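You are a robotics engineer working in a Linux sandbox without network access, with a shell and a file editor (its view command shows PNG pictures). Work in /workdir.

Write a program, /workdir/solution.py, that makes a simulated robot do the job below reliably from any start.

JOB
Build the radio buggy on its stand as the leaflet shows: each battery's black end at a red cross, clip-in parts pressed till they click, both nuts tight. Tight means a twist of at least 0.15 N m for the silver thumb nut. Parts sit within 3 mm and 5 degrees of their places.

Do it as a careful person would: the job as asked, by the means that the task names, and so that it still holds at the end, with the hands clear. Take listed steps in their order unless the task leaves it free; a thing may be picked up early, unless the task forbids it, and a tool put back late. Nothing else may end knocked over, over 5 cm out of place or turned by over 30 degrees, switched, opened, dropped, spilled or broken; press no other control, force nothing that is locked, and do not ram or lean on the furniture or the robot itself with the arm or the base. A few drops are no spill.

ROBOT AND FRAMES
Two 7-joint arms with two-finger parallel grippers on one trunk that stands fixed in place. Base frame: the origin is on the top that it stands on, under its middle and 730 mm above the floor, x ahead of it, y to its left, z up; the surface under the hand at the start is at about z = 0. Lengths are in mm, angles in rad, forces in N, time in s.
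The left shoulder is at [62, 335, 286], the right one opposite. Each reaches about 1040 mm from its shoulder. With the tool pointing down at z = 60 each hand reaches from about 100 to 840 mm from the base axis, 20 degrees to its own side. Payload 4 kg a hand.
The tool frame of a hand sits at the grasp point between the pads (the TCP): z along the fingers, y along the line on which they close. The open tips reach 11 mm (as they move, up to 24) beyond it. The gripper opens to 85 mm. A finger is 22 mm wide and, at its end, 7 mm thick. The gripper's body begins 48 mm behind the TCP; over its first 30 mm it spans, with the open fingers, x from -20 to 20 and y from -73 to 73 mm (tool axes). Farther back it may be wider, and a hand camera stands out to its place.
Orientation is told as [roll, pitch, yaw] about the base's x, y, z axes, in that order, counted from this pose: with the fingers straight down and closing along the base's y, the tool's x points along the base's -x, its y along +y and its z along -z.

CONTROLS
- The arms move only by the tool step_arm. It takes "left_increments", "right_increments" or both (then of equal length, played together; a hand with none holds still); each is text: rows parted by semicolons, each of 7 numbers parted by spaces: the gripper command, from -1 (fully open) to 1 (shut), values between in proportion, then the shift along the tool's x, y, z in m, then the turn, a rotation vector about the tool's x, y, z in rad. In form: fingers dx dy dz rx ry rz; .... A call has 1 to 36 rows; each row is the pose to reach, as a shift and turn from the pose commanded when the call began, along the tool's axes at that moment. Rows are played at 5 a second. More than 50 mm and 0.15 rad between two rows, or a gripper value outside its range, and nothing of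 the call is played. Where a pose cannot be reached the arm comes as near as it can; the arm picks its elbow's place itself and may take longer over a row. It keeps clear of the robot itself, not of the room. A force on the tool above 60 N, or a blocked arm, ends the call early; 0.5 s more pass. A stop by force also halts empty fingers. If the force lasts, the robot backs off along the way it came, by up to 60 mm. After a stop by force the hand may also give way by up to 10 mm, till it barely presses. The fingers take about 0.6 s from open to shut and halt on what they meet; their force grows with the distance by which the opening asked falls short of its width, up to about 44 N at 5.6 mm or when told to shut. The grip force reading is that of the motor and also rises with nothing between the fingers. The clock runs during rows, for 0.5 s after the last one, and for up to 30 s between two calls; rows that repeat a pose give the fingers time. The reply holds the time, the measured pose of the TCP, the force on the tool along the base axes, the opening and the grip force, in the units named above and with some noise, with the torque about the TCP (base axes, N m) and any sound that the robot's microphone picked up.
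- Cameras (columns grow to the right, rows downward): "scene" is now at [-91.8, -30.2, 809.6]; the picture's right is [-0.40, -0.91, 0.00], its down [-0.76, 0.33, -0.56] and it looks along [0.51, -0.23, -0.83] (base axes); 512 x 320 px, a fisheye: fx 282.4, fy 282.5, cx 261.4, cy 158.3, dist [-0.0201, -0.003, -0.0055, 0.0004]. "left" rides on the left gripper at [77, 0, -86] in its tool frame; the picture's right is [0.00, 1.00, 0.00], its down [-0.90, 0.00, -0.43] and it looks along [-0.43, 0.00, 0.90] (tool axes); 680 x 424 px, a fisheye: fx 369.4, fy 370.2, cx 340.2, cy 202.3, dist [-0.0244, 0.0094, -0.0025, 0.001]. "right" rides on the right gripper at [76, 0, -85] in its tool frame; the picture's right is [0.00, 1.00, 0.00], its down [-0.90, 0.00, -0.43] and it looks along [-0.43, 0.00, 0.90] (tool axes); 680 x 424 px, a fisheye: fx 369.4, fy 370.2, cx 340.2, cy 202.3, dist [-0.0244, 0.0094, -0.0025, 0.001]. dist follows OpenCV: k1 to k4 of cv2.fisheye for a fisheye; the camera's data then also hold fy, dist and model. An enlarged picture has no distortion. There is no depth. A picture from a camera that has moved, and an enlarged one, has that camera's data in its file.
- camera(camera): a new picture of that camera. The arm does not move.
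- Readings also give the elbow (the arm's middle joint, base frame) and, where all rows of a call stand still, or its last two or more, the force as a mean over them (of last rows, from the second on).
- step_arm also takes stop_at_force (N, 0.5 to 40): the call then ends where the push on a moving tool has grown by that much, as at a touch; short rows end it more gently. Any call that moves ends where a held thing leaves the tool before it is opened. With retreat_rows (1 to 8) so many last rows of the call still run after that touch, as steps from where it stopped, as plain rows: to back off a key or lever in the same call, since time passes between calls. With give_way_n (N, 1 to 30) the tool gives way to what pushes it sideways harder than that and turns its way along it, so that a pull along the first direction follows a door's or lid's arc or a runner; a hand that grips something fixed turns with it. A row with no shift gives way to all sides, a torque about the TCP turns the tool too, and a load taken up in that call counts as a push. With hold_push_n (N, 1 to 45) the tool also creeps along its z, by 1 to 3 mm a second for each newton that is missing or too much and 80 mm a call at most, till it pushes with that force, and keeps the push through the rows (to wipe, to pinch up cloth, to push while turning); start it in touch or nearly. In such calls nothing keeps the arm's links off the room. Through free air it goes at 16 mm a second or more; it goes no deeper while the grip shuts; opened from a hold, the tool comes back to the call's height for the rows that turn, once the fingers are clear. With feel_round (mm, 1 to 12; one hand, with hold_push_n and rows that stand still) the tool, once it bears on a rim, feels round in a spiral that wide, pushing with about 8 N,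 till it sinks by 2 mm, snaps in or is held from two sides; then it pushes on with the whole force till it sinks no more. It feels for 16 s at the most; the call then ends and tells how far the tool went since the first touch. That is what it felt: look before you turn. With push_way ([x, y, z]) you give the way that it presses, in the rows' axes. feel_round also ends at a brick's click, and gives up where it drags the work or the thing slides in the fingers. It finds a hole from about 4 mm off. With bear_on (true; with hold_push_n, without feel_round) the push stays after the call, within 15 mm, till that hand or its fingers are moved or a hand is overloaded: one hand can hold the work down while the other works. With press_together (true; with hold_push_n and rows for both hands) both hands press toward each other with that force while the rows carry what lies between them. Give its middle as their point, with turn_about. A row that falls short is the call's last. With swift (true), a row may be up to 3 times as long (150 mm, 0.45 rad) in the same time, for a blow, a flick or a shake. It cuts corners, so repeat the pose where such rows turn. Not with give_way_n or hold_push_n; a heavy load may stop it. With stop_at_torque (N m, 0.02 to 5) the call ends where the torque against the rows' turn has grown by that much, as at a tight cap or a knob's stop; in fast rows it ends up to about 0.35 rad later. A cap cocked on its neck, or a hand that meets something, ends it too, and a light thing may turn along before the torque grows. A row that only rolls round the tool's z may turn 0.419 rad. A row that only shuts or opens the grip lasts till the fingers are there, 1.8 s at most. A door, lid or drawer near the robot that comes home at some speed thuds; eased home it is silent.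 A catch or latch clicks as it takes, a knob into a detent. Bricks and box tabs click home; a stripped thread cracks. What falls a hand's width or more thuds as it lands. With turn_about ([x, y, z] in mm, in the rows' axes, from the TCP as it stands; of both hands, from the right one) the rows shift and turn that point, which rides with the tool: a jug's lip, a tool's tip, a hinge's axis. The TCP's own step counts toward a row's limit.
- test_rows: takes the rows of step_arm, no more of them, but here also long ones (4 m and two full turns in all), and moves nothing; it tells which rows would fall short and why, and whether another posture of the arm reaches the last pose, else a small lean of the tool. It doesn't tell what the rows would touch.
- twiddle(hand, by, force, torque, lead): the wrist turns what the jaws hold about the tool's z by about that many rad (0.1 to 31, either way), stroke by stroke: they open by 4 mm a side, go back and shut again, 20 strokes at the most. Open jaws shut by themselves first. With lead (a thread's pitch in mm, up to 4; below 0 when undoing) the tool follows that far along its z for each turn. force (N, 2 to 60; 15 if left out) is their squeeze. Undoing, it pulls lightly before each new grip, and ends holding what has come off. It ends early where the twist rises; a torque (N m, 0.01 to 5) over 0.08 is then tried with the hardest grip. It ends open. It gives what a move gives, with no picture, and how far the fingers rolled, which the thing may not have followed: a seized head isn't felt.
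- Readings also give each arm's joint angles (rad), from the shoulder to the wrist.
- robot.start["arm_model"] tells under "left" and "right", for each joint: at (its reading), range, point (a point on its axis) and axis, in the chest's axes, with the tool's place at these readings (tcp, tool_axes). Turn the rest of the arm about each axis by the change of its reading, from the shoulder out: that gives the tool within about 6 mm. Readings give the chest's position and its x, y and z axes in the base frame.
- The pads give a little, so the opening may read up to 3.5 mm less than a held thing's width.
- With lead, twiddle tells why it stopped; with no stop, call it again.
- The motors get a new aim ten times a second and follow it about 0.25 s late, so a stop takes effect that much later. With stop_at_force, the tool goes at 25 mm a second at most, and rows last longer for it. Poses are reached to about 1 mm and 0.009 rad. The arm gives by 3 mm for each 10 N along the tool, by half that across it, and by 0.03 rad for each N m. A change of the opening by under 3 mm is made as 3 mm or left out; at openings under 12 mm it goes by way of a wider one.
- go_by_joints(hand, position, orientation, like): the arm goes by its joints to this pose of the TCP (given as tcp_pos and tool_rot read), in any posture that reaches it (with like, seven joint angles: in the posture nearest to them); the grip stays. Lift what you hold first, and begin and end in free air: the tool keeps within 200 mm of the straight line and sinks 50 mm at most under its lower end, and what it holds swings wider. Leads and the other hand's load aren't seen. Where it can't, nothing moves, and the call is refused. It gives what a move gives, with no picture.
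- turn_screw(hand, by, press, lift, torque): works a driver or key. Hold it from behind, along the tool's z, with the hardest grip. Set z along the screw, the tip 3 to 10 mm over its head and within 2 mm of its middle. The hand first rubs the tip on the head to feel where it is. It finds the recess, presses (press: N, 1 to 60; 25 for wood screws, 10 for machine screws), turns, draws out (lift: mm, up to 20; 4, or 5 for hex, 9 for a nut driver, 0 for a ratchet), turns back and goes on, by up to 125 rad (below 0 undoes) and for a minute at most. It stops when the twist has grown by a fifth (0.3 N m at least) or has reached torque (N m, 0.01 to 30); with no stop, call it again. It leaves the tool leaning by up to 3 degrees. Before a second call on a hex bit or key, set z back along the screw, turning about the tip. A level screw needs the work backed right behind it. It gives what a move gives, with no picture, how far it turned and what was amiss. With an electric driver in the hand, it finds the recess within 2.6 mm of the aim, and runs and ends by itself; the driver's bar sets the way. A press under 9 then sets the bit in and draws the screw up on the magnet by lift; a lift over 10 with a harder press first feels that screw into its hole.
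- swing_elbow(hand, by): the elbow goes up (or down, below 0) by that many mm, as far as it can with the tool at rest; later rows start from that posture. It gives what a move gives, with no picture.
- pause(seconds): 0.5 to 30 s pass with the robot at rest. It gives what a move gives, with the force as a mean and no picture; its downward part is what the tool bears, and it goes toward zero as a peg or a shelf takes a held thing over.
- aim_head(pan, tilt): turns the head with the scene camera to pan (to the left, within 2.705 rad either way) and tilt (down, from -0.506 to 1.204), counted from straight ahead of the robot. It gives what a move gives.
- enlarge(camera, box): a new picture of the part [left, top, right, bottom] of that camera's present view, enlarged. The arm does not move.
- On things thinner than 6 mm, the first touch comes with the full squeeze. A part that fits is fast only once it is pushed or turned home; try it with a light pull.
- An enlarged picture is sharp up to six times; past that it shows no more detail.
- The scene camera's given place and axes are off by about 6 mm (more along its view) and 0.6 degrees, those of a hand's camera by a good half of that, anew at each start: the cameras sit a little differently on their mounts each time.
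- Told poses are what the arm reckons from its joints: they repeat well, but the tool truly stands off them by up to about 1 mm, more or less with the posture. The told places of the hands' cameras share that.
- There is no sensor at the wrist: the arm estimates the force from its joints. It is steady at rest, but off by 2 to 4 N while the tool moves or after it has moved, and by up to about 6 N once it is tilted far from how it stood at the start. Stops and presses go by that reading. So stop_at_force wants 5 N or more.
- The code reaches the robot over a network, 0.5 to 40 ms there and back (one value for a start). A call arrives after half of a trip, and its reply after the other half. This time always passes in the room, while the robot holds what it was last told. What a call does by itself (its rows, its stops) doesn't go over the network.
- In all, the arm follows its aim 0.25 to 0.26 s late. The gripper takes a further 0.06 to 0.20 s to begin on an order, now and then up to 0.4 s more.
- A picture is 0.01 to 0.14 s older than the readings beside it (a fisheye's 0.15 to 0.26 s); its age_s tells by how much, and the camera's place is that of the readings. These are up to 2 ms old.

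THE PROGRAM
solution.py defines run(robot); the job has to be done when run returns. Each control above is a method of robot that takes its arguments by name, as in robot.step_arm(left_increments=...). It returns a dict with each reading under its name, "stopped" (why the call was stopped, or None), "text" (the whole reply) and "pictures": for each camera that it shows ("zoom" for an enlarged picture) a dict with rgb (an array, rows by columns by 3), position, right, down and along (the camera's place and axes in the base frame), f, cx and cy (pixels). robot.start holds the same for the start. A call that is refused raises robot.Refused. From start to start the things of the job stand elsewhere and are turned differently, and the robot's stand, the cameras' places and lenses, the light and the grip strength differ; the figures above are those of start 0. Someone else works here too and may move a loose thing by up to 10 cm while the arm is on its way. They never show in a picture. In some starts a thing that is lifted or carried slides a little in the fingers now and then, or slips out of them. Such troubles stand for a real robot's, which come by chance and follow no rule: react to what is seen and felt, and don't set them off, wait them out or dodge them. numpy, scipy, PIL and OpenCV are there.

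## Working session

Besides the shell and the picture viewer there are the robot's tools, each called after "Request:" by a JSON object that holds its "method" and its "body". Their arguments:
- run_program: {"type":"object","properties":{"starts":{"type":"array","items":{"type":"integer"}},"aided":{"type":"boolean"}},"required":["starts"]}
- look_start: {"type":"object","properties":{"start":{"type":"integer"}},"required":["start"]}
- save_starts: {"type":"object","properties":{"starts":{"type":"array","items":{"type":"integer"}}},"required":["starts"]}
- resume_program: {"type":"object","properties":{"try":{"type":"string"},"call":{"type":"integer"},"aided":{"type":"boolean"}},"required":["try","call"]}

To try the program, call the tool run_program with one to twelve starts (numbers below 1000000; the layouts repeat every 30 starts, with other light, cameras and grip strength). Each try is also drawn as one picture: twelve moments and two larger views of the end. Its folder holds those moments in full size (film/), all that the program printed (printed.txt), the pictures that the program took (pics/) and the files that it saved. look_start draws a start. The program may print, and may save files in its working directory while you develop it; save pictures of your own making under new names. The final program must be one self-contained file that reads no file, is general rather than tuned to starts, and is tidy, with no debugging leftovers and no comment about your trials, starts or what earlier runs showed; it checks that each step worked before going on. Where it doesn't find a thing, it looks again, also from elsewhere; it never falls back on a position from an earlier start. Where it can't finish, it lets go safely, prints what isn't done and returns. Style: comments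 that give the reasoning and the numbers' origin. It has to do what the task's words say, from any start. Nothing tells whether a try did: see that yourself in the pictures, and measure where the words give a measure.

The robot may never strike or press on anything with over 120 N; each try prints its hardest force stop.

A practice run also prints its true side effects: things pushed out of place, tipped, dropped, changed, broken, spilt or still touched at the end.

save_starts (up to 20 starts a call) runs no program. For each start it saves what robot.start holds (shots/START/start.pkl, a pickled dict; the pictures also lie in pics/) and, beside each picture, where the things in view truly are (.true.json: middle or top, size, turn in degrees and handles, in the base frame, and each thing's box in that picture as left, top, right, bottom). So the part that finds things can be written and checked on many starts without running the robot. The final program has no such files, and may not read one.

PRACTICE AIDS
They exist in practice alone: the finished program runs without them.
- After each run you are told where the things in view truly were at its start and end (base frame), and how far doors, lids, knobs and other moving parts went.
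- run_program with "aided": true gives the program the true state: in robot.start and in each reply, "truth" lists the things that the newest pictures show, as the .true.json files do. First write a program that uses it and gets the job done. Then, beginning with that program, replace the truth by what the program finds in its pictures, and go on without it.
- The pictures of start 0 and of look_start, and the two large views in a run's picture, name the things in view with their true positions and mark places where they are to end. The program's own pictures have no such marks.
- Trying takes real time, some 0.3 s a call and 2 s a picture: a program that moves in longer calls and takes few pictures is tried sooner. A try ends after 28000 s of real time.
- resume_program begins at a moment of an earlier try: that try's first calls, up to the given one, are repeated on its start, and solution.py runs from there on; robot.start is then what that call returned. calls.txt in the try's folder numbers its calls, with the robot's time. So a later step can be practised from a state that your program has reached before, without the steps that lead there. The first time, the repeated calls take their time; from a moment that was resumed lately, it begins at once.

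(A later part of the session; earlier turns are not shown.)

```bash
cd /workdir && cat src/a_geom.py src/b_models.py
```

```text
import collections
import functools
import itertools
import re

import cv2
import numpy as np
from scipy.optimize import least_squares
from scipy.spatial import ConvexHull
from scipy.spatial.distance import cdist
from scipy.spatial.transform import Rotation

X, Y, Z = np.eye(3)
BATCH = 1000    # points or rays that are worked on at once; more would only take memory


# ---------------------------------------------------------------- geometry (mm, rad)

def unit(v):
    v = np.asarray(v, float)
    return v / (np.linalg.norm(v, axis=-1, keepdims=True) + 1e-12)


def batches(rows):
    return (rows[k:k + BATCH] for k in range(0, len(rows), BATCH))


def turn(vector):
    """The 4 x 4 pose that turns by a rotation vector."""
    T = np.eye(4)
    T[:3, :3] = cv2.Rodrigues(np.asarray(vector, float))[0]
    return T


def swing(a, b):
    """The shortest turn that takes direction a to direction b."""
    axis = np.cross(a, b)
    return turn(unit(axis) * np.arctan2(np.linalg.norm(axis), np.dot(a, b)))


def shift(x, y=None, z=None):
    T = np.eye(4)
    T[:3, 3] = x if y is None else (x, y, z)
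    return T


def frame(x_axis, y_axis, z_axis, origin):
    T = shift(origin)
    T[:3, :3] = np.column_stack([x_axis, y_axis, z_axis])
    return T


def inv(T):
    out = np.eye(4)
    out[:3, :3] = T[:3, :3].T
    out[:3, 3] = -T[:3, :3].T @ T[:3, 3]
    return out


def carry(T, points):
    return np.asarray(points, float) @ T[:3, :3].T + T[:3, 3]


def rotvec(T):
    return Rotation.from_matrix(T[:3, :3]).as_rotvec()


def nudged(T, twist):
    """T shifted by twist[:3] and turned by twist[3:] about its own origin, both in the outer axes."""
    out = T.copy()
    out[:3, :3] = turn(twist[3:])[:3, :3] @ T[:3, :3]
    out[:3, 3] += twist[:3]
    return out


def between(A, B, share):
    """The pose that lies this share of the way from A to B."""
    return nudged(A, share * np.r_[B[:3, 3] - A[:3, 3], rotvec(B @ inv(A))])


def apart(A, B):
    """Distance and angle between two poses."""
    return np.linalg.norm(A[:3, 3] - B[:3, 3]), np.linalg.norm(rotvec(B @ inv(A)))


def box(xs, ys, zs, paint, bevel=None):
    """A block. bevel = (height, inset in x, inset in y) draws its top in, like the chassis' lead-ins."""
    if bevel is None:
        return np.array(list(itertools.product(xs, ys, zs)), float), paint
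    h, dx, dy = bevel
    (x0, x1), (y0, y1) = sorted(xs), sorted(ys)
    lower = itertools.product(xs, ys, (zs[0], zs[1] - h))
    upper = itertools.product((x0 + dx, x1 - dx), (y0 + dy, y1 - dy), zs[1:])
    return np.array([*lower, *upper], float), paint


def prism(axis, outline, span, paint):
    """An outline, given in the two other coordinates, drawn out along an axis (0, 1 or 2)."""
    return np.array([np.insert(np.array(p, float), axis, s) for s in span for p in outline]), paint


def lathe(axis, profile, paint, at=(0, 0), sides=24):
    """A round piece from (place along the axis, radius) pairs."""
    angles = np.arange(sides) * 2 * np.pi / sides
    # Corners lie a little outside the circle and flats as much inside it.
    ring = np.c_[np.cos(angles), np.sin(angles)] * 2 / (1 + np.cos(np.pi / sides))
    return np.vstack([np.insert(ring * r + at, axis, s, axis=1) for s, r in profile]), paint


def moved(T, pieces):
    return [(carry(T, corners), paint) for corners, paint in pieces]


class Solid:
    """A union of convex, painted pieces, for ray casting, clearance tests and edge prediction."""

    def __init__(self, pieces):
        self.pieces = pieces
        self.corners = np.vstack([corners for corners, _ in pieces])
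        self.paints = np.array([PAINTS.index(paint) for _, paint in pieces])
        planes, self.first, ends, sides, owner = [], [], [], [], []
        base = 0
        for k, (corners, _) in enumerate(pieces):
            hull = ConvexHull(corners)
            self.first.append(sum(map(len, planes)))
            _, once = np.unique(hull.equations.round(4) + 0.0, axis=0, return_index=True)
            planes.append(hull.equations[once])
            normals = hull.equations[:, :3]
            for a, (triangle, neighbours) in enumerate(zip(hull.simplices, hull.neighbors)):
                for opposite, b in enumerate(neighbours):
                    if a < b and normals[a] @ normals[b] < 0.99999:
                        ends.append(base + np.delete(triangle, opposite))
                        sides.append((normals[a], normals[b]))
                        owner.append(k)
            base += len(corners)
        self.planes = np.vstack(planes).astype(np.float32)
        self.ends, self.sides, self.owner = np.array(ends), np.array(sides), np.array(owner)
        # Facets of round pieces meet at under 25 degrees and show no line between them.
        self.creased = (self.sides[:, 0] * self.sides[:, 1]).sum(1) < np.cos(0.45)
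        self.low, self.high = self.corners.min(0), self.corners.max(0)
        self.middle = (self.low + self.high) / 2
        self.radius = np.linalg.norm(self.corners - self.middle, axis=1).max()

    def cast(self, origin, rays):
        """For each ray, how many of its lengths away it enters the solid (inf if never), and the paint there."""
        if len(rays) > BATCH:
            return tuple(map(np.concatenate, zip(*(self.cast(origin, batch) for batch in batches(rays)))))
        closing = rays.astype(np.float32) @ self.planes[:, :3].T
        closing[np.abs(closing) < 1e-7] = 1e-7
        reach = -(self.planes[:, :3] @ origin.astype(np.float32) + self.planes[:, 3]) / closing
        enter = np.maximum.reduceat(np.where(closing < 0, reach, 0), self.first, axis=1)
        leave = np.minimum.reduceat(np.where(closing > 0, reach, np.inf), self.first, axis=1)
        enter[enter >= leave] = np.inf
        return enter.min(1), self.paints[enter.argmin(1)]

    def heights(self, points):
        """How far each point lies outside each piece, by its faces."""
        return np.maximum.reduceat(points.astype(np.float32) @ self.planes[:, :3].T + self.planes[:, 3], self.first, axis=1)

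    def clearance(self, points, exact_within=25):
        """A lower bound on each point's distance from the solid; negative inside it."""
        out = np.maximum(self.low - points, points - self.high).max(1)
        near = out < exact_within
        if near.any():
            out[near] = np.maximum(out[near], np.concatenate([self.heights(batch).min(1) for batch in batches(points[near])]))
        return out

    def advance(self, points, least_margin, start):
        """How far the solid can go along its z, coming from this start behind it, until it is within a margin of a point.

        The margin grows towards the back, where a small turn about the origin makes a large shift.
        """
        least = np.inf
        for (corners, _), planes in zip(self.pieces, np.split(self.planes, self.first[1:])):
            margin = least_margin * max(1, -corners[:, 2].max() / 25)
            low, high = corners.min(0) - margin, corners.max(0) + margin
            ahead = points[(points[:, 0] > low[0]) & (points[:, 0] < high[0]) & (points[:, 1] > low[1]) & (points[:, 1] < high[1])]
            if len(ahead):
                facing = np.where(np.abs(planes[:, 2]) < 1e-6, 1e-6, planes[:, 2])
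                reach = (ahead @ planes[:, :3].T + planes[:, 3] - margin) / facing
                enter, leave = reach[:, facing > 0].max(1), reach[:, facing < 0].min(1)
                least = min(least, enter[leave > np.maximum(enter, start)].min(initial=np.inf))
        return least

    @functools.cache
    def skin(self, spacing):
        """Points all over the surface, about this far apart; corners and edges are preferred."""
        ends = self.corners[self.ends]
        edge, share = self.along_edges(np.arange(len(ends)), spacing / 2)
        points = [self.corners, ends[edge, 0] + share[:, None] * (ends[edge, 1] - ends[edge, 0])]
        for corners, _ in self.pieces:
            for a, b, c in corners[ConvexHull(corners).simplices]:
                steps = [np.linspace(0, 1, 2 + int(1.5 * np.linalg.norm(side) / spacing)) for side in (b - a, c - a)]
                u, v = (grid.ravel() for grid in np.meshgrid(*steps))
                points.append((a + u[:, None] * (b - a) + v[:, None] * (c - a))[u + v <= 1])
        points = np.vstack(points)
        points = points[self.clearance(points) > -0.05]
        points = points[np.unique(np.floor(points / spacing), axis=0, return_index=True)[1]]
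        return np.vstack([points, self.corners]).astype(np.float32)

    @functools.cache
    def skin_paints(self, spacing):
        """Later pieces paint over earlier ones, as labels do."""
        return np.concatenate([self.paints[::-1][(self.heights(batch)[:, ::-1] < 0.3).argmax(1)] for batch in batches(self.skin(spacing))])

    def along_edges(self, chosen, spacing):
        """Evenly spaced samples on the chosen edges: the edge and the share of its length."""
        lengths = np.linalg.norm(np.diff(self.corners[self.ends[chosen]], axis=1)[:, 0], axis=1)
        total = np.cumsum(lengths)
        marks = np.arange(spacing / 2, total[-1], spacing)
        k = np.searchsorted(total, marks)
        return chosen[k], 1 - (total[k] - marks) / lengths[k]


class Thing:
    """A solid at a pose."""

    def __init__(self, solid, pose):
        self.solid, self.pose = solid, pose

    @property
    def middle(self):
        return carry(self.pose, self.solid.middle)

    def outline(self, border=0):
        """The corners of a box round it."""
        return carry(self.pose, list(itertools.product(*zip(self.solid.low - border, self.solid.high + border))))

    def cast(self, origin, rays):
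        back = inv(self.pose)
        return self.solid.cast(carry(back, origin), rays @ back[:3, :3].T)

    def clearance(self, points, exact_within=25):
        return self.solid.clearance(carry(inv(self.pose), points), exact_within)


# ---------------------------------------------------------------- the kit, as measured in enlarged pictures

# Typical colours, with the light's colour cast taken out.
COLOURS = {
    'table': (151, 139, 101), 'mat': (84, 119, 96), 'wood': (150, 119, 85), 'grey': (127, 128, 130),
    'blue': (54, 90, 148), 'green': (78, 146, 86), 'purple': (110, 76, 136), 'red': (180, 74, 64),
    'orange': (168, 94, 40), 'yellow': (118, 94, 30), 'black': (54, 53, 52), 'white': (188, 186, 179),
    'paper': (164, 160, 151), 'steel': (117, 115, 110), 'brass': (111, 91, 42), 'silver': (181, 179, 174),
    'mirror': (116, 107, 77), 'hole': (19, 19, 18), 'robot': (31, 31, 30),
}
PAINTS = list(COLOURS)
LOG_COLOURS = np.log(np.array(list(COLOURS.values()), float) + 6)
# These may show any brightness and take on the colour of what is near them.
SHINY = np.isin(PAINTS, ('steel', 'brass', 'hole', 'mirror', 'silver', 'robot'))
BOTH = (-1, 1)

# Places along the chassis, whose frame has its origin on the middle of its floor and x to the front.
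DECK = 32.0                             # the floor's height over the table
AXLES, POSTS = (-82, 82), (-44, 60)
BAY_MIDDLE = -8
BAYS = (-17.75, 17.75, 0)               # the middle one last: its neighbours then guide it in


def chassis_pieces():
    def rib(xs, ys, height):
        return box(xs, ys, (0, height), 'grey', (1.2, 0.7, 0.7))

    pieces = [box((-118, 118), (-28, 28), (-4, 0), 'grey'), box((-126, 126), (-25, 25), (-DECK, -4), 'wood'),
              box((-74, -58), (-19.3, 6.3), (0, 3), 'grey'),
              rib((-76, -74), (-17, 4), 6.1), rib((-58, -56), (-17, 4), 6.1),
              rib((-70.7, -61.3), (-20.8, -19.3), 6.1), rib((-70.7, -61.3), (6.3, 7.8), 6.1)]
    for s in BOTH:
        pieces += [box((s * 118.4, s * 124.4), (-20, 20), (-4, 0), 'wood'),
                   box((s * 126, s * 147), (-12, 12), (-DECK, 2 - DECK), 'steel'),
                   box((-45, 45), (s * 28.4, s * 34.4), (-DECK, 5), 'wood'),
                   box((BAY_MIDDLE + s * 25.7, BAY_MIDDLE + s * 28.8), (-28, 28), (0, 12), 'grey', (1.5, 1, 0.1)),
                   rib((38 + s * 12.4, 38 + s * 14.5), (-20.4, 20.4), 4.6),
                   rib((23.5, 52.5), (s * 18.3, s * 20.4), 4.6),
                   rib((-110.4 + s * 4.2, -110.4 + s * 6.6), (-12.5, 12.5), 12),
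                   rib((-117, -103.8), (s * 10.2, s * 12.5), 12),
                   rib((-76 + s * 23.4, -76 + s * 25.5), (-22.5, 22.5), 3.7),
                   rib((82 + s * 14.4, 82 + s * 16.5), (-22.5, 22.5), 3.7),
                   lathe(2, [(0, 3), (8, 3), (11, 1.3)], 'grey', (110, s * 14), 16)]
        for x in AXLES:
            pieces.append(box((x - 8, x + 8), (s * 21, s * 27), (0, 11), 'grey'))
            pieces += [box((x + t * 2.4, x + t * 8), (s * 21, s * 27), (0, 18), 'grey', (2.5, 1.5, 1.5)) for t in BOTH]
        pieces += [box((-28, 12), (s * y - 1.5, s * y + 1.5), (0, 7.4), 'grey', (1.5, 1, 1)) for y in (8.87, 26.6)]
        pieces += [box((36, 40), (s * y - 1.25, s * y + 1.25), (0, 0.2), 'brass') for y in (3, 9)]
    for x in POSTS:
        pieces += [lathe(2, [(0, 4.1), (32, 4.1)], 'grey', (x, 0), 16),
                   lathe(2, [(32, 2.4), (47, 2.4), (48, 1.6)], 'steel', (x, 0), 16)]
    for y in BAYS:
        pieces += [box((8 - a, 8 + a), (y - b, y + b), (0, 0.15), 'red') for a, b in ((5, 1.2), (1.2, 5))]
    return pieces


def motor_pieces():
    # A circle of 20 mm with two flats 15.5 mm apart.
    arc = np.linspace(-0.887, 0.887, 7)
    outline = 10 * np.vstack([s * np.c_[np.sin(arc), np.cos(arc)] for s in BOTH])
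    return [prism(1, outline, (-12.6, -8), 'red'), prism(1, outline, (-8, 12.3), 'steel'),
            lathe(1, [(12.3, 1), (15.2, 1)], 'steel', sides=8), lathe(1, [(15.2, 4.9), (21.4, 4.9)], 'brass', sides=16)]


def axle_pieces():
    pieces = [lathe(1, [(-28, 2), (28, 2)], 'steel', sides=16)]
    for s in BOTH:
        pieces += [lathe(1, [(s * 27.6, 4.3), (s * 29, 5.6), (s * 34, 5.6)], 'yellow', sides=16),
                   lathe(1, [(s * 34, 19.5), (s * 36.5, 23.5), (s * 51.5, 23.5), (s * 54, 19.5)], 'black', sides=20),
                   lathe(1, [(s * 33.9, 14.5), (s * 54.1, 15)], 'yellow', sides=16)]
    return pieces


def cap_pieces(half, height, paint):
    """The gearbox cover and the axle clamp: a roof on two legs, with a block over each bearing."""
    pieces = [box((-half, half), (-27, 27), (height - 3, height), paint, (0.7, 0.7, 0.7))]
    for s in BOTH:
        pieces += [box((-half, half), (s * 21.2, s * 27), (18.2, height - 3), paint),
                   box((s * (half - 3), s * half), (-20.1, 20.1), (0, height - 3), paint)]
    return pieces


def body_pieces():
    def slab(outline, paint):
        return np.array([(x, s * y, z) for x, y, z in outline for s in BOTH], float), paint

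    pieces = [box((-101, 99), (-28, 28), (0, 2.5), 'red'),
              slab([(-26.5, 20.5, 2.5), (44, 20.5, 2.5), (44, 20.5, 4.5), (-26.5, 20.5, 4.5),
                    (-14, 19.8, 20.7), (23, 19.8, 20.7)], 'red'),
              slab([(99, 25.7, 2.5), (99, 25.7, 0), (119, 25.7, -10.2), (118, 25.7, -12)], 'red'),
              slab([(27.5, 16.4, 17.5), (41.6, 16.4, 6.7), (26.5, 16.4, 16.5), (40.6, 16.4, 5.7)], 'black'),
              lathe(2, [(2.5, 5.6), (11.6, 5.6)], 'black', (-76, 13), 16)]
    for s in BOTH:
        pieces += [prism(1, [(-49, 0), (51.5, 0), (46, -12), (-43.5, -12)], (s * 26, s * 28), 'red'),
                   box((67.7, 98.6), (s * 2.7, s * 9.3), (2.5, 2.7), 'white'),
                   box((-11.4, 19.4), (s * 2.7, s * 9.3), (20.7, 20.9), 'white')]
    return pieces + [lathe(2, [(2.5, 2.8), (2.6, 2.8)], 'hole', (x, 0), 16) for x in POSTS]


def jaw_pieces(gap):
    """The palm and the fingers with their links, in the tool's frame."""
    tip, y = tip_reach(gap), gap / 2
    pieces = [prism(0, [(-20, -48), (20, -48), (43, -80), (43, -100), (-43, -100), (-43, -80)], (-20, 20), 'robot')]
    for s in BOTH:
        pieces += [box((-11, 11), (s * y, s * (y + 7.3)), (tip - 37.5, tip), 'robot'),
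                   box((-7.7, 7.7), (s * (y + 1), s * (y + 12.5)), (tip - 45, tip - 6.5), 'robot'),
                   prism(0, [(s * a, b) for a, b in ((y + 2, tip - 38), (y + 14, tip - 38), (y + 32, tip - 47),
                                                     (62 + y / 6, -66 - y / 2), (40, -96), (8, -80))], (-14, 14), 'robot'),
                   prism(0, [(s * a, b) for a, b in ((y + 1, tip - 46), (y + 14, tip - 40), (20, -84), (6, -80))],
                         (-19.7, 19.7), 'robot')]
    return pieces


def tip_reach(gap):
    """How far the finger tips stand beyond the TCP: 11 mm when open and 24 mm when shut, on links of 57.5 mm."""
    return np.sqrt(57.5 ** 2 - (gap / 2 - 5.7) ** 2) - 33.1


@functools.cache
def jaws(gap):
    """What a hand's camera sees of that hand."""
    return Solid(jaw_pieces(gap))


@functools.cache
def gripper(gap):
    """The whole hand: jaws, wrist, the camera on its stalk and the two housings."""
    return Solid(jaw_pieces(gap) + [
        lathe(2, [(-90, 38), (-190, 46)], 'robot', sides=8),
        prism(1, [(30, -112), (62, -90), (84, -82), (97, -108), (35, -128)], (-14, 14), 'robot'),
        box((30, 74), (-47, 47), (-163, -139), 'robot'), box((-52, -30), (-18, 18), (-124, -80), 'robot')])


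CHASSIS = Solid(chassis_pieces())
BUILDING_SPACE = Solid([box((-125, 125), (-70, 70), (-DECK, 0), 'table')])
BATTERY_RACK = Solid([box((-30, 30), (-75, 75), (0, 10), 'wood')] + [
    box((s * 17, s * 23), (y + t * 6.3, y + t * 9.1), (10, 12.3), 'wood') for s in BOTH for t in BOTH for y in (-50, 0, 50)])
AERIAL_RACK = Solid([box((-22, 22), (-84.5, 135), (0, 10), 'wood'),
                     lathe(2, [(10, 7.7), (20, 7.7)], 'wood', sides=16), lathe(2, [(19, 5.9), (20.1, 5.9)], 'hole', sides=16),
                     box((-14, 14), (-62, -46.5), (10, 24), 'wood'), box((-11, 11), (-59, -49.5), (23, 24.1), 'hole'),
                     *(lathe(2, [(10, 1.8), (19, 1.8)], 'steel', (0, y), 8) for y in (55, 112))])
# The leaflet is an A3 card that leans back on a prop; its origin is the middle of its lower edge.
LEAFLET = Solid([prism(1, [(0, 0), (134, 265), (193, 0)], (-210, 210), 'paper')])


class Hold:
    """Two opposite faces that the pads can take, at these two places along an axis of the part.

    enough: the area in mm2 that the pads should cover. within: limits on the part's z for that area.
    squash: how much the faces give in the grip. bite: how much further the tips have to go, lest a round part be squeezed out.
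    firm: false for a last resort, by which the part cannot be pushed home.
    """

    def __init__(self, axis, span, enough, within=(-np.inf, np.inf), squash=0, bite=0, firm=True):
        self.axis, self.span, self.enough, self.within = axis, span, enough, within
        self.squash, self.bite, self.firm = squash, bite, firm
        self.width = span[1] - span[0]
        self.gap = self.width - squash
        self.least_gap = max(self.gap - 4, self.gap / 3)      # the pads give by up to 3.5 mm; below this they are empty

    def patch(self, solid):
        """Points, one to the mm2, midway between the faces wherever both are there."""
        across = [np.arange(solid.low[k] + 0.5, solid.high[k]) for k in range(3) if k != self.axis]
        grid = np.array(list(itertools.product(*across)))
        both = [solid.clearance(np.insert(grid, self.axis, end, axis=1)) < 0
                for end in (self.span[0] + 0.3, self.span[1] - 0.3)]
        points = np.insert(grid[both[0] & both[1]], self.axis, np.mean(self.span), axis=1)
        return points[(points[:, 2] >= self.within[0]) & (points[:, 2] <= self.within[1])]


class Kind:
    """A sort of part: its shape, how it can be held, how it can lie, and the turns that leave it the same.

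    downs: the part's directions that can point down when it lies on the table, the usual one first.
    least_support: the share of its edges that a picture has to show before it is believed.
    family: a kind that it may be taken for from afar.
    """

    def __init__(self, name, pieces, holds, downs, half_turn=None, round_about=None, least_support=0.55, family=None):
        self.name, self.solid, self.holds, self.round_about = name, Solid(pieces), holds, round_about
        self.least_support, self.family = least_support, family or self
        self.twins = [np.eye(4)] if round_about is None else [turn(round_about * a) for a in STEPS]
        if half_turn is not None:
            self.twins += [turn(half_turn * np.pi) @ twin for twin in self.twins]
        self.rests = [self.resting(unit(down)) for down in downs]
        self.lyings = [pose for rest in self.rests for pose in self.turned(rest)]

    def resting(self, down):
        """The pose on the table, with the middle over the origin."""
        pose = (swing(down, -Z) if down[2] < 0.99 else turn(X * np.pi)) @ shift(-self.solid.middle)
        return shift(-Z * carry(pose, self.solid.corners)[:, 2].min()) @ pose

    def turned(self, rest):
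        """A resting pose turned round the vertical in steps, until it looks the same again."""
        twins = rest[:3, :3] @ np.array(self.twins)[:, :3, :3]
        poses = [turn(Z * yaw) @ rest for yaw in STEPS]
        return [rest, *itertools.takewhile(lambda pose: np.abs(twins - pose[:3, :3]).max((1, 2)).min() > 0.05, poses[1:])]


class Part(Thing):
    def __init__(self, kind, pose):
        super().__init__(kind.solid, pose)
        self.kind, self.support = kind, 0.0

    def rests_like(self, rest):
        return any((self.pose @ twin)[2, :3] @ rest[2, :3] > 0.95 for twin in self.kind.twins)

    def overlaps(self, other):
        """Whether the two take up so much of the same room that they cannot both be there."""
        return any((a.clearance(carry(b.pose, b.solid.skin(4))) < 1.5).mean() > 0.25 for a, b in ((self, other), (other, self)))

    def pose_like(self, goal):
        """Of the poses that leave the part as it is, the one turned most like the goal."""
        pose = min((self.pose @ twin for twin in self.kind.twins), key=lambda pose: apart(pose, goal)[1])
        axis = self.kind.round_about
        return pose if axis is None else pose @ turn(axis * (rotvec(inv(pose) @ goal) @ axis))


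STEPS = np.radians(np.arange(0, 360, 15))
MOTOR = Kind('motor', motor_pieces(), [Hold(1, (-12.6, 21.4), 65), Hold(0, (-7.75, 7.75), 150), Hold(2, (-10, 10), 50)],
             [X, -Z, -Y], half_turn=Y)
# A squeezed tyre takes the whole axle out of shape. Across the tread that does no harm; across its width it would.
AXLE_HOLDS = [Hold(0, (-23.5, 23.5), 80, squash=15.5)]
REAR_AXLE = Kind('rear axle', axle_pieces() + [lathe(1, [(9, 12.1), (15, 12.1)], 'white', sides=20)], AXLE_HOLDS,
                 [-Z, Y, -Y], round_about=Y)
FRONT_AXLE = Kind('front axle', axle_pieces(), AXLE_HOLDS, [-Z, Y], half_turn=Z, round_about=Y, family=REAR_AXLE)
COVER = Kind('gearbox cover', cap_pieces(23, 29, 'blue'), [Hold(0, (-23, 23), 200), Hold(1, (-27, 27), 150)],
             [-Z, X, Z, Y, (0, 18.2, -6.9)], half_turn=Z)
CLAMP = Kind('axle clamp', cap_pieces(14, 23, 'green'), [Hold(0, (-14, 14), 180), Hold(1, (-27, 27), 60)],
             [-Z, X, Z, (0, 18.2, -6.9)], half_turn=Z)
BATTERY = Kind('battery', [lathe(0, [(-25, 6.3), (-24.3, 7)], 'steel'), lathe(0, [(23.3, 7), (24, 6.3)], 'steel'),
                           lathe(0, [(-24.3, 7), (9, 7)], 'orange'), lathe(0, [(9, 7), (23.3, 7)], 'black'),
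                           lathe(0, [(24, 2.5), (25.2, 2.5)], 'steel', sides=12)],
               [Hold(1, (-7, 7), 60, bite=2.5), Hold(0, (-25, 25.2), 17, firm=False)], [-Z, -X], round_about=X)
BUMPER = Kind('bumper', [prism(2, [(-9, -31), (9.2, -31), (16, -23.5), (19, 0), (16, 23.5), (9.2, 31), (-9, 31)], (0, 14), 'black'),
                         *(lathe(2, [(-0.1, 3.3), (14.1, 3.3)], 'hole', (0, s * 14), 16) for s in BOTH)],
              [Hold(1, (-31, 31), 90), Hold(2, (0, 14), 200), Hold(0, (-9, 19), 50)], [-Z, Z, -X, Y, -Y])
RECEIVER = Kind('receiver', [box((-12, 12), (-18, 18), (0, 17), 'purple'), box((-8, 8), (-14, 14), (17, 17.2), 'white')],
                [Hold(1, (-18, 18), 180), Hold(0, (-12, 12), 180), Hold(2, (0, 17), 180)], [-Z, X, Y, Z], half_turn=Z)
BODY = Kind('body', body_pieces(), [Hold(1, (-28, 28), 180)], [-Z, Z, Y, -Y])
# The nut's fluted sides mirror the table, so only edges tell it from a shadow. Fingers on more than the top 8 mm would hit the cabin as they turn it.
NUT = Kind('thumb nut', [lathe(2, [(0, 6.5), (16, 6.5)], 'mirror'), lathe(2, [(16, 12.6), (27.8, 12.6)], 'mirror'),
                         lathe(2, [(27.8, 12.6), (28, 12.6)], 'silver'), lathe(2, [(-0.1, 2.7), (28.1, 2.7)], 'hole', sides=16)],
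           [Hold(1, (-12.6, 12.6), 28, (21, 28))], [-Z, X, Z, (16, 0, -6.3)], round_about=Z, least_support=0.72)
WING = Kind('wing', [box((-4, 4), (-10, 10), (0, 56), 'black'), box((-15.5, 15.5), (-42, 42), (56, 59.7), 'white'),
                     *(box((-16.5, 16.5), (s * 42, s * 44.2), (50.5, 66), 'black') for s in BOTH)],
            [Hold(1, (-10, 10), 100, (0, 50)), Hold(0, (-4, 4), 200, (0, 50)), Hold(1, (42, 44.2), 90, firm=False)],
            [(50.5, 0, -12.5), X, Z], half_turn=Z)
AERIAL = Kind('aerial', [lathe(2, [(0, 1.5), (1, 2.2), (8, 2.2)], 'black', sides=12),
                         lathe(2, [(8, 5.9), (24, 5.9), (30, 2.5)], 'black', sides=16), lathe(2, [(30, 1.45), (85, 1.45)], 'steel', sides=12),
                         lathe(2, [(82.5, 1.6), (84.5, 4), (88.5, 4), (91, 1.9)], 'yellow', sides=16)],
              [Hold(1, (-5.9, 5.9), 40)], [-Z, (76, 0, 1.9)], round_about=Z)
```

```bash
cd /workdir && cat src/c_vision.py src/d_arm.py
```

```text
# ---------------------------------------------------------------- fitting models to pictures

class View:
    """An enlarged picture (so a plain pinhole one) with the pose of its camera."""

    def __init__(self, picture, mount=None):
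        self.rgb = picture['rgb']
        right, along = unit(picture['right']), unit(picture['along'])
        right = unit(right - along * (right @ along))
        self.told = frame(right, np.cross(along, right), along, picture['position'])
        self.f = picture['f']
        # Pixel centres are at whole numbers here, at halves in the camera's data.
        self.centre = np.array([picture['cx'], picture['cy']]) - 0.5
        self.mount = Mount() if mount is None else mount
        self.size = np.array(self.rgb.shape[1::-1])
        self.cover = []     # parts of the robot that stand in the picture
        # In logarithms, light level and colour cast drop out of every difference.
        self.log = np.log(cv2.GaussianBlur(self.rgb.astype(np.float32), (0, 0), 0.9) + 6)

    @property
    def pose(self):
        return self.told @ self.mount.offset

    def pixels(self, points):
        local = carry(inv(self.pose), points)
        return self.centre + self.f * local[..., :2] / np.maximum(local[..., 2:], 1)

    def rays(self, pixels):
        """Rays through pixels, of unit depth."""
        flat = (np.asarray(pixels, float) - self.centre) / self.f
        return np.concatenate([flat, np.ones_like(flat[..., :1])], -1) @ self.pose[:3, :3].T

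    def on_level(self, pixels, z):
        rays, origin = self.rays(pixels), self.pose[:3, 3]
        return origin + rays * (z - origin[2]) / np.minimum(rays[..., 2:], -1e-3)

    def sees(self, pixels, border=0):
        return ((pixels >= border) & (pixels <= self.size - 1 - border)).all(-1)

    def cast(self, things, pixels):
        """Depth and paint of the nearest of the things at each pixel; the table where there is none."""
        rays, origin = self.rays(pixels), self.pose[:3, 3]
        depth, paint = np.full(len(rays), np.inf), np.full(len(rays), PAINTS.index('table'))
        for thing in things:
            off = np.linalg.norm(np.cross(unit(rays), thing.middle - origin), axis=1)
            near = np.flatnonzero(off < thing.solid.radius)
            if len(near):
                reach, its_paint = thing.cast(origin, rays[near])
                closer = reach < depth[near]
                depth[near[closer]], paint[near[closer]] = reach[closer], its_paint[closer]
        return depth, paint


class Mount:
    """How a camera truly sits relative to its told pose, and the gains that take the colour cast out of its pictures."""

    def __init__(self):
        self.offset, self.gains = np.eye(4), np.ones(3)


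def sample(image, pixels):
    pixels = pixels.astype(np.float32)
    return cv2.remap(image, pixels[..., 0], pixels[..., 1], cv2.INTER_LINEAR, borderMode=cv2.BORDER_REPLICATE)


def stress_hue(steps):
    """Log colour steps with the change of hue stressed: shadows and shading change only brightness."""
    grey = steps.mean(-1, keepdims=True)
    return (grey + 2.5 * (steps - grey)) / np.sqrt(3)


class Edges:
    """Points on the visible edges of a thing, each with the picture's edges that lie near it.

    Offsets are in mm at the point's distance, along the edge's normal in the picture.
    """

    def __init__(self, view, thing, others, reach, count=400):
        solid, eye = thing.solid, view.pose[:3, 3]
        ends = solid.corners[solid.ends]
        facing = np.einsum('esk,ek->es', solid.sides, carry(inv(thing.pose), eye) - ends[:, 0]) > 0
        drawn = (facing[:, 0] != facing[:, 1]) | (facing.all(1) & solid.creased)
        at = view.pixels(carry(thing.pose, ends))
        drawn &= ((at.max(1) > 0) & (at.min(1) < view.size)).all(1)
        drawn = np.flatnonzero(drawn)
        self.count = 0
        if not len(drawn):
            return
        length = np.linalg.norm(ends[drawn, 1] - ends[drawn, 0], axis=1).sum()
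        edge, share = solid.along_edges(drawn, max(0.5, length / (2 * count)))
        direction = unit(ends[edge, 1] - ends[edge, 0]) @ thing.pose[:3, :3].T
        points = carry(thing.pose, ends[edge, 0] + share[:, None] * (ends[edge, 1] - ends[edge, 0]))
        pixels = view.pixels(points)
        tangent = view.pixels(points + direction) - pixels
        depth = (points - eye) @ view.pose[:3, 2]
        scale = view.f / np.maximum(depth, 1)
        keep = np.flatnonzero(view.sees(pixels, 4) & (depth > 20) & (np.linalg.norm(tangent, axis=1) > 0.25 * scale))
        scene = [thing, *(other for other in others if other is not thing), *view.cover]
        keep = keep[view.cast(scene, pixels[keep])[0] > depth[keep] - 0.4]
        self.count = len(keep)
        if not self.count:
            return
        self.points = points[keep]
        self.pixels, tangent, scale = pixels[keep], unit(tangent[keep]), scale[keep, None]
        self.normal = tangent[:, ::-1] * (1, -1)
        # How the offset changes when the point moves, and when all faces of the thing move outwards.
        flat = (self.pixels - view.centre) / view.f
        self.slope = np.c_[self.normal, -(self.normal * flat).sum(1)] @ view.pose[:3, :3].T
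        a, b = solid.sides[edge[keep]].transpose(1, 0, 2) @ thing.pose[:3, :3].T
        self.growth_slope = (self.slope * (a + b)).sum(1) / np.maximum(1 + (a * b).sum(1), 0.5)
        before, after = (view.cast(scene, self.pixels + side * 0.25 * scale * self.normal)[1] for side in (-1, 1))
        self.paints = np.c_[before, after]
        self._find_steps(view, tangent, scale, reach)

    def _find_steps(self, view, tangent, scale, reach):
        half = int(np.clip(reach * np.median(scale), 3, 60)) + 2
        across = np.arange(-half, half + 1)[None, :, None] * self.normal[:, None]
        profile = np.mean([sample(view.log, self.pixels[:, None] + across + t * tangent[:, None])
                           for t in (-3, -1.5, 0, 1.5, 3)], axis=0)
        steps = stress_hue(profile[:, 2:] - profile[:, :-2])
        strength = np.linalg.norm(steps, axis=2)
        # Between two paints the step must go the way that their colours lead one to expect.
        before, after = self.paints.T
        expected = stress_hue(LOG_COLOURS[after] - LOG_COLOURS[before])
        self.telling = (np.linalg.norm(expected, axis=1) > 0.35) & ~SHINY[before] & ~SHINY[after]
        agreeing = np.einsum('nsk,nk->ns', steps, unit(expected)).clip(0)
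        strength = np.where(self.telling[:, None], agreeing ** 2 / (strength + 1e-6) + 0.1 * strength, strength)
        left, here, right = strength[:, :-2], strength[:, 1:-1], strength[:, 2:]
        peaks = np.where((here > left) & (here >= right), here, 0)
        best = np.argsort(-peaks, axis=1)[:, :8]
        left, here, right, peaks = (np.take_along_axis(a, best, 1) for a in (left, here, right, peaks))
        fine = (0.5 * (left - right) / np.minimum(left - 2 * here + right, -1e-6)).clip(-0.5, 0.5)
        self.offsets = (best - (half - 2) + fine) / scale
        # Grain and wood texture make steps of up to about 0.03; real edges 0.1 and more.
        self.trust = peaks ** 2 / (peaks ** 2 + 0.06 ** 2) * (0.5 + 0.5 * peaks / (peaks.max(1, keepdims=True) + 1e-6))
        self.trust *= np.where(before != after, 1, 0.6)[:, None]
        self.pixel_size = 1 / scale[:, 0]

    def match(self, predicted, blur):
        """Each point's likely offset and the weight it deserves, if it lies near the predicted offset."""
        blur = np.maximum(blur, 0.7 * self.pixel_size)[:, None]
        odds = self.trust * np.exp(-0.5 * ((self.offsets - predicted[:, None]) / blur) ** 2)
        total = odds.sum(1)
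        return (odds * self.offsets).sum(1) / (total + 1e-9), total / (total + 0.15)

    def slopes(self, origin):
        """How the offsets change with three shifts, three turns about the origin, and growth."""
        return np.c_[self.slope, np.cross(self.points - origin, self.slope), self.growth_slope]

    def support(self):
        """The share of the points between two paints that have a clear edge of the picture on them."""
        blur = np.maximum(0.4, 1.2 * self.pixel_size)[:, None]
        found = (self.trust * np.exp(-0.5 * (self.offsets / blur) ** 2)).max(1).clip(0, 0.6) / 0.6
        weight = np.where(self.paints[:, 0] != self.paints[:, 1], 1, 0.25)
        return found @ weight / weight.sum()


def solve_edges(terms, stiffness, pull, reach):
    """The step in the unknowns that best lays the models' edges on the pictures' edges.

    terms: (Edges, slopes of their offsets by the unknowns). The prior, a stiffness matrix, draws the
    step towards pull. Matching starts as wide as the reach and narrows, so that no single wrong edge decides.
    """
    step = np.zeros(len(pull))
    for blur in np.geomspace(reach / 2, min(0.2, reach / 2), 10):
        normal, side = stiffness.copy(), stiffness @ pull
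        for edges, slopes in terms:
            offsets, weights = edges.match(slopes @ step, blur)
            # Errors along one edge go together, so a view counts like some 40 points of 0.15 mm each.
            weights = weights * min(1, 40 / edges.count) / 0.15 ** 2
            normal += slopes.T @ (slopes * weights[:, None])
            side += slopes.T @ (weights * offsets)
        step = np.linalg.solve(normal, side)
    return step


def fit(views, thing, others, doubt, reaches=(3, 1.2, 0.6), axes=None):
    """Refines the thing's pose; returns how well the pictures' edges support it, from 0 to 1.

    doubt: how far its middle may be off and how far it may be turned, along the given axes (the base's by default).
    others: what else may be in sight.
    """
    centred = shift(thing.solid.middle)
    start = thing.pose @ centred
    basis = np.eye(7)
    if axes is not None:
        basis[:6, :6] = np.kron(np.eye(2), axes[:3, :3])
    # Model errors and blur make a thing look some 0.2 mm stouter or slimmer, which must not be taken for its distance.
    stiffness = basis @ np.diag(np.r_[doubt, 0.2] ** -2) @ basis.T
    for reach in (*reaches, None):
        found = [Edges(view, thing, others, reach or 1) for view in views]
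        found = [edges for edges in found if edges.count > 10]
        if not found:
            return 0.0
        if reach is None:
            return float(np.mean([edges.support() for edges in found]))
        pose = thing.pose @ centred
        pull = np.r_[start[:3, 3] - pose[:3, 3], rotvec(start @ inv(pose)), 0]
        terms = [(edges, edges.slopes(pose[:3, 3])) for edges in found]
        thing.pose = nudged(pose, solve_edges(terms, stiffness, pull, reach)[:6]) @ inv(centred)


def solve_mount(shots, guess):
    """A hand camera's offset and the level chassis' pose, from (told camera pose, chassis as that camera sees it) pairs."""
    def poses(v):
        return shift(v[:3]) @ turn(v[3:6]), nudged(guess, np.r_[v[6:9], 0, 0, v[9]])

    def misfit(v):
        offset, chassis = poses(v)
        errors = [inv(chassis) @ told @ offset @ seen for told, seen in shots]
        # The arm's own reckoning is good to about 0.5 mm, a fitted tilt to 0.005 rad; the cameras sit some 4 mm and 0.006 rad off.
        return np.r_[np.concatenate([np.r_[e[:3, 3] / 0.5, rotvec(e) / 0.005] for e in errors]),
                     v[:3] / 4, v[3:6] / 0.006, v[6:8] / 10, (chassis[2, 3] - DECK) / 0.5]

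    return poses(least_squares(misfit, np.zeros(10), x_scale='jac').x)


# ---------------------------------------------------------------- the arms

TOOL_DOWN = np.diag([-1.0, 1.0, -1.0, 1.0])     # the tool's pose at roll = pitch = yaw = 0
FULL_GAP = 85.0
# Balls along the upper arm, forearm and wrist, as shares of shoulder, elbow, wrist and TCP; and their radii.
ARM_BALLS = np.array([(1 - s, s, 0, 0) for s in np.linspace(0.2, 1, 8)] + [(0, 1 - s, s, 0) for s in np.linspace(0.15, 1, 7)]
                     + [(0, 0, 1 - s, s) for s in (0.15, 0.3)])
ARM_RADII = np.repeat([58, 50, 50], [8, 7, 2])
BALL = unit([v for v in itertools.product((-1, 0, 1), repeat=3) if any(v)])


class Trouble(Exception):
    """A step did not work out."""


class Hopeless(Exception):
    """Trying again is of no use."""


class Chain:
    """Kinematics of one arm, from robot.start['arm_model']."""

    def __init__(self, start, name):
        model = start['arm_model'][name]
        chest = frame(*start['chest axes'], start['chest position'])
        self.at = np.array(model['at'])
        self.limit = np.array(model['range'])
        self.points = carry(chest, model['point'])
        self.axes = unit(np.array(model['axis']) @ chest[:3, :3].T)
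        self.tool = chest @ frame(*model['tool_axes'], model['tcp'])
        # With all joints at zero the arm stands upright, its axes along z and y in turn.
        self.upright_tool, points, axes = (a[0] for a in self.forward(np.zeros(7)))
        self.signs = np.sign(axes.sum(1))
        self.shoulder = np.r_[points[0, :2], points[1, 2]]
        self.upper, self.fore = points[3, 2] - points[1, 2], points[5, 2] - points[3, 2]
        self.wrist_to_tcp = self.upright_tool[2, 3] - points[5, 2]

    def forward(self, joints):
        """For each row of joint angles: the tool's pose, and a point on each joint's axis, and that axis."""
        joints = np.atleast_2d(joints)
        n = len(joints)
        turns = Rotation.from_rotvec(((joints - self.at)[..., None] * self.axes).reshape(-1, 3))
        turns = turns.as_matrix().reshape(n, 7, 3, 3)
        T = np.tile(np.eye(4), (n, 1, 1))
        points, axes = np.empty((n, 7, 3)), np.empty((n, 7, 3))
        for i in range(7):
            R = T[:, :3, :3].copy()
            points[:, i], axes[:, i] = R @ self.points[i] + T[:, :3, 3], R @ self.axes[i]
            T[:, :3, :3] = R @ turns[:, i]
            T[:, :3, 3] = points[:, i] - T[:, :3, :3] @ self.points[i]
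        return T @ self.tool, points, axes

    def posture(self, pose, swivel=0.0, flipped=False, care=1.0):
        """Joint angles for a pose with the elbow up, or swivelled from there; None if a joint is near its end.

        flipped: with the forearm rolled by half a turn and the wrist bent the other way. care: scales the margins.
        """
        line = pose[:3, 3] - self.wrist_to_tcp * pose[:3, 2] - self.shoulder
        span = np.linalg.norm(line)
        bend = (span ** 2 - self.upper ** 2 - self.fore ** 2) / (2 * self.upper * self.fore)
        if abs(bend) > 0.96 - 0.03 * care:
            return None
        bend = np.arccos(bend)
        lift = np.arctan2(self.fore * np.sin(bend), self.upper + self.fore * np.cos(bend))
        bearing = np.arctan2(line[1], line[0])
        upper = turn(Z * bearing) @ turn(Y * np.arccos(line[2] / span)) @ turn(Z * swivel) @ turn(-Y * lift)
        first = zyz(upper)
        if abs(wrapped(first[0] - bearing)) > np.pi / 2:
            first = wrapped(np.array([first[0] + np.pi, -first[1], first[2] + np.pi]))
        last = zyz((upper @ turn(Y * bend))[:3, :3].T @ pose[:3, :3] @ self.upright_tool[:3, :3].T)
        joints = np.r_[first, bend, last] * self.signs
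        if flipped:
            joints[4:] = wrapped(np.array([joints[4] + np.pi, -joints[5], joints[6] + np.pi]))
        # The margins leave room for small corrections; a straight wrist would make those slow and wide.
        spare = np.minimum(joints - self.limit[:, 0], self.limit[:, 1] - joints)
        if (spare / care < (0.15, 0.1, 0.15, 0.06, 0.15, 0.08, 0.15)).any() or abs(joints[5]) < 0.15 * care:
            return None
        return joints


def zyz(R):
    middle = np.arccos(np.clip(R[2, 2], -1, 1))
    return np.array([np.arctan2(R[1, 2], R[0, 2]), middle, np.arctan2(R[2, 1], -R[2, 0])])


def wrapped(angle):
    return (angle + np.pi) % (2 * np.pi) - np.pi


class Session:
    """The robot with its latest readings."""

    def __init__(self, robot):
        self.robot, self.reading = robot, robot.start
        self.sounds = []

    def heard(self, reply):
        for line in re.findall(r'heard: (.*)', reply.get('text', '')):
            self.sounds += re.findall(r'snap|pop', line)
        return reply

    def call(self, control, **arguments):
        self.reading = self.heard(getattr(self.robot, control)(**arguments))
        return self.reading

    def enlarge(self, camera, box_, mount=None):
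        reply = self.heard(self.robot.enlarge(camera=camera, box=[int(round(v)) for v in box_]))
        return View(reply['pictures']['zoom'], mount)


class Hand:
    """One arm with its gripper and camera."""

    def __init__(self, session, name):
        self.session, self.name = session, name
        self.chain = Chain(session.robot.start, name)
        self.mount = Mount()
        self.lens = session.robot.start['pictures'][name]
        self.told_camera = inv(self.pose) @ View(self.lens).told
        self.aim, self.asked_gap = self.pose, FULL_GAP      # as commanded
        self.resting = self.joints      # its posture while the other arm works

    def read(self, key):
        return np.array(self.session.reading[f'{self.name}_{key}'], float)

    @property
    def pose(self):
        T = np.eye(4)
        T[:3, :3] = Rotation.from_euler('xyz', self.read('tool_rot')).as_matrix()
        return shift(self.read('tcp_pos')) @ T @ TOOL_DOWN

    @property
    def joints(self):
        return self.read('joint angles')

    @property
    def gap(self):
        return float(self.read('finger_gap'))

    @property
    def camera(self):
        """The camera's pose in the tool's frame."""
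        return self.told_camera @ self.mount.offset

    def play(self, poses, **options):
        """Plays poses as rows, which count from the commanded pose."""
        back, grip = inv(self.aim), 1 - 2 * self.asked_gap / FULL_GAP
        steps = [back @ pose for pose in poses]
        rows = ';'.join(' '.join(f'{v:.6f}' for v in (grip, *step[:3, 3] / 1000, *rotvec(step))) for step in steps)
        reply = self.session.call('step_arm', **{f'{self.name}_increments': rows}, **options)
        # The joints move in steps of 0.1 degrees, so the measured pose scatters by 0.2 mm round the commanded one,
        # which is the better guide. Only where a call has not gone as told is the commanded pose unknown.
        distance, angle = apart(poses[-1], self.pose)
        if distance > 1.5 or angle > 0.02 or reply['stopped']:
            self.aim = self.pose
        else:
            self.aim = shift(0.25 * (self.pose - poses[-1])[:3, 3]) @ poses[-1]
        return reply

    def slide(self, goal, speed=120, **options):
        """Goes straight to the goal at this speed in mm/s; rows last 0.2 s."""
        distance, angle = apart(self.aim, goal)
        count = int(np.clip(np.ceil(max(distance / (0.2 * speed), angle / 0.1)), 1, 35))
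        return self.play([between(self.aim, goal, k / count) for k in range(1, count + 1)] + [goal], **options)

    def feel(self, goal, force, speed=10):
        """Slides towards the goal until it meets this force; tells whether it did."""
        return self.slide(goal, speed, stop_at_force=force)['stopped'] is not None

    def set_gap(self, gap):
        self.asked_gap = float(np.clip(gap, 0, FULL_GAP))
        # Rubber that gives in the grip is taken for a lost part, which ends the call early.
        for _ in range(3):
            if not self.play([self.aim] * 2)['stopped']:
                break

    def go(self, joints, splits=2):
        """Moves all joints evenly to these angles.

        Where the tool would stray by 200 mm or sag by 50 mm, the robot picks a detour that cannot be foreseen,
        or refuses. So a way is halved until it stays far from both.
        """
        poses = self.chain.forward(np.linspace(self.joints, joints, 9))[0]
        way, pose = poses[:, :3, 3], poses[-1]
        stray = np.linalg.norm(way - np.linspace(way[0], way[-1], 9), axis=1).max()
        if stray < 100 and way[:, 2].min() > way[[0, -1], 2].min() - 25:
            orientation = Rotation.from_matrix((pose @ TOOL_DOWN)[:3, :3]).as_euler('xyz')
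            try:
                reply = self.session.call('go_by_joints', hand=self.name, position=pose[:3, 3].tolist(),
                                          orientation=orientation.tolist(), like=joints.tolist())
            except self.session.robot.Refused as refusal:
                if not splits:
                    raise Trouble(refusal) from None
                splits -= 1
            else:
                self.aim = pose if apart(pose, self.pose)[0] < 1.5 else self.pose
                note('went', self.name, np.abs(self.joints - joints).max(), self.pose[:3, 3], 'took', DEV.took, 'at', self.joints)
                if reply['stopped']:
                    raise Trouble(reply['stopped'])
                return
        self.go((self.joints + joints) / 2, splits)
        self.go(joints, splits)

    def look(self, points):
        """An enlarged picture that takes in these points, as far as the camera sees them."""
        view = self.session.enlarge(self.name, box_round(self.lens, self.pose @ self.camera, points), self.mount)
        # The camera's told pose wanders by a millimetre against the tool's, though the two are bolted together.
        view.told = self.pose @ self.told_camera
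        view.cover = [Thing(jaws(round(self.gap)), self.pose)]
        return view

    def pose_to_see(self, point, bearing, tilt, distance, above=0):
        """The tool's pose from which the camera sees the point, along a line tilted from straight down towards the bearing.

        above: the angle by which the point lies above the picture's middle, away from the fingers.
        """
        along = np.array([np.sin(tilt) * np.cos(bearing), np.sin(tilt) * np.sin(bearing), -np.cos(tilt)])
        right = np.array([-np.sin(bearing), np.cos(bearing), 0])
        return frame(right, np.cross(along, right), along, point - distance * along) @ turn(-X * above) @ inv(self.camera)

    def balls(self, joints):
        """For each posture, the tool's pose and the centres of balls that fill the arm from shoulder to gripper."""
        tools, points, _ = self.chain.forward(joints)
        wrist = tools[:, :3, 3] - self.chain.wrist_to_tcp * tools[:, :3, 2]
        ends = np.stack([np.broadcast_to(self.chain.shoulder, wrist.shape), points[:, 3], wrist, tools[:, :3, 3]], 1)
        return tools, ARM_BALLS @ ends


def box_round(lens, camera, points):
    """The box of a fisheye picture that holds the points. Its pixels count angles; the distortion is too small to matter."""
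    local = carry(inv(camera), points)
    off = np.arctan2(np.linalg.norm(local[:, :2], axis=1), local[:, 2])
    size = np.array(lens['rgb'].shape[1::-1])
    pixels = np.clip((lens['cx'], lens['cy']) + lens['f'] * off[:, None] * unit(local[:, :2]), 0, size)
    # Enlarging more than six times shows no more detail.
    half = np.maximum(np.ptp(pixels, axis=0) / 2, size[0] / 12)
    centre = np.clip((pixels.min(0) + pixels.max(0)) / 2, half, size - half)
    return [*(centre - half), *(centre + half)]
```

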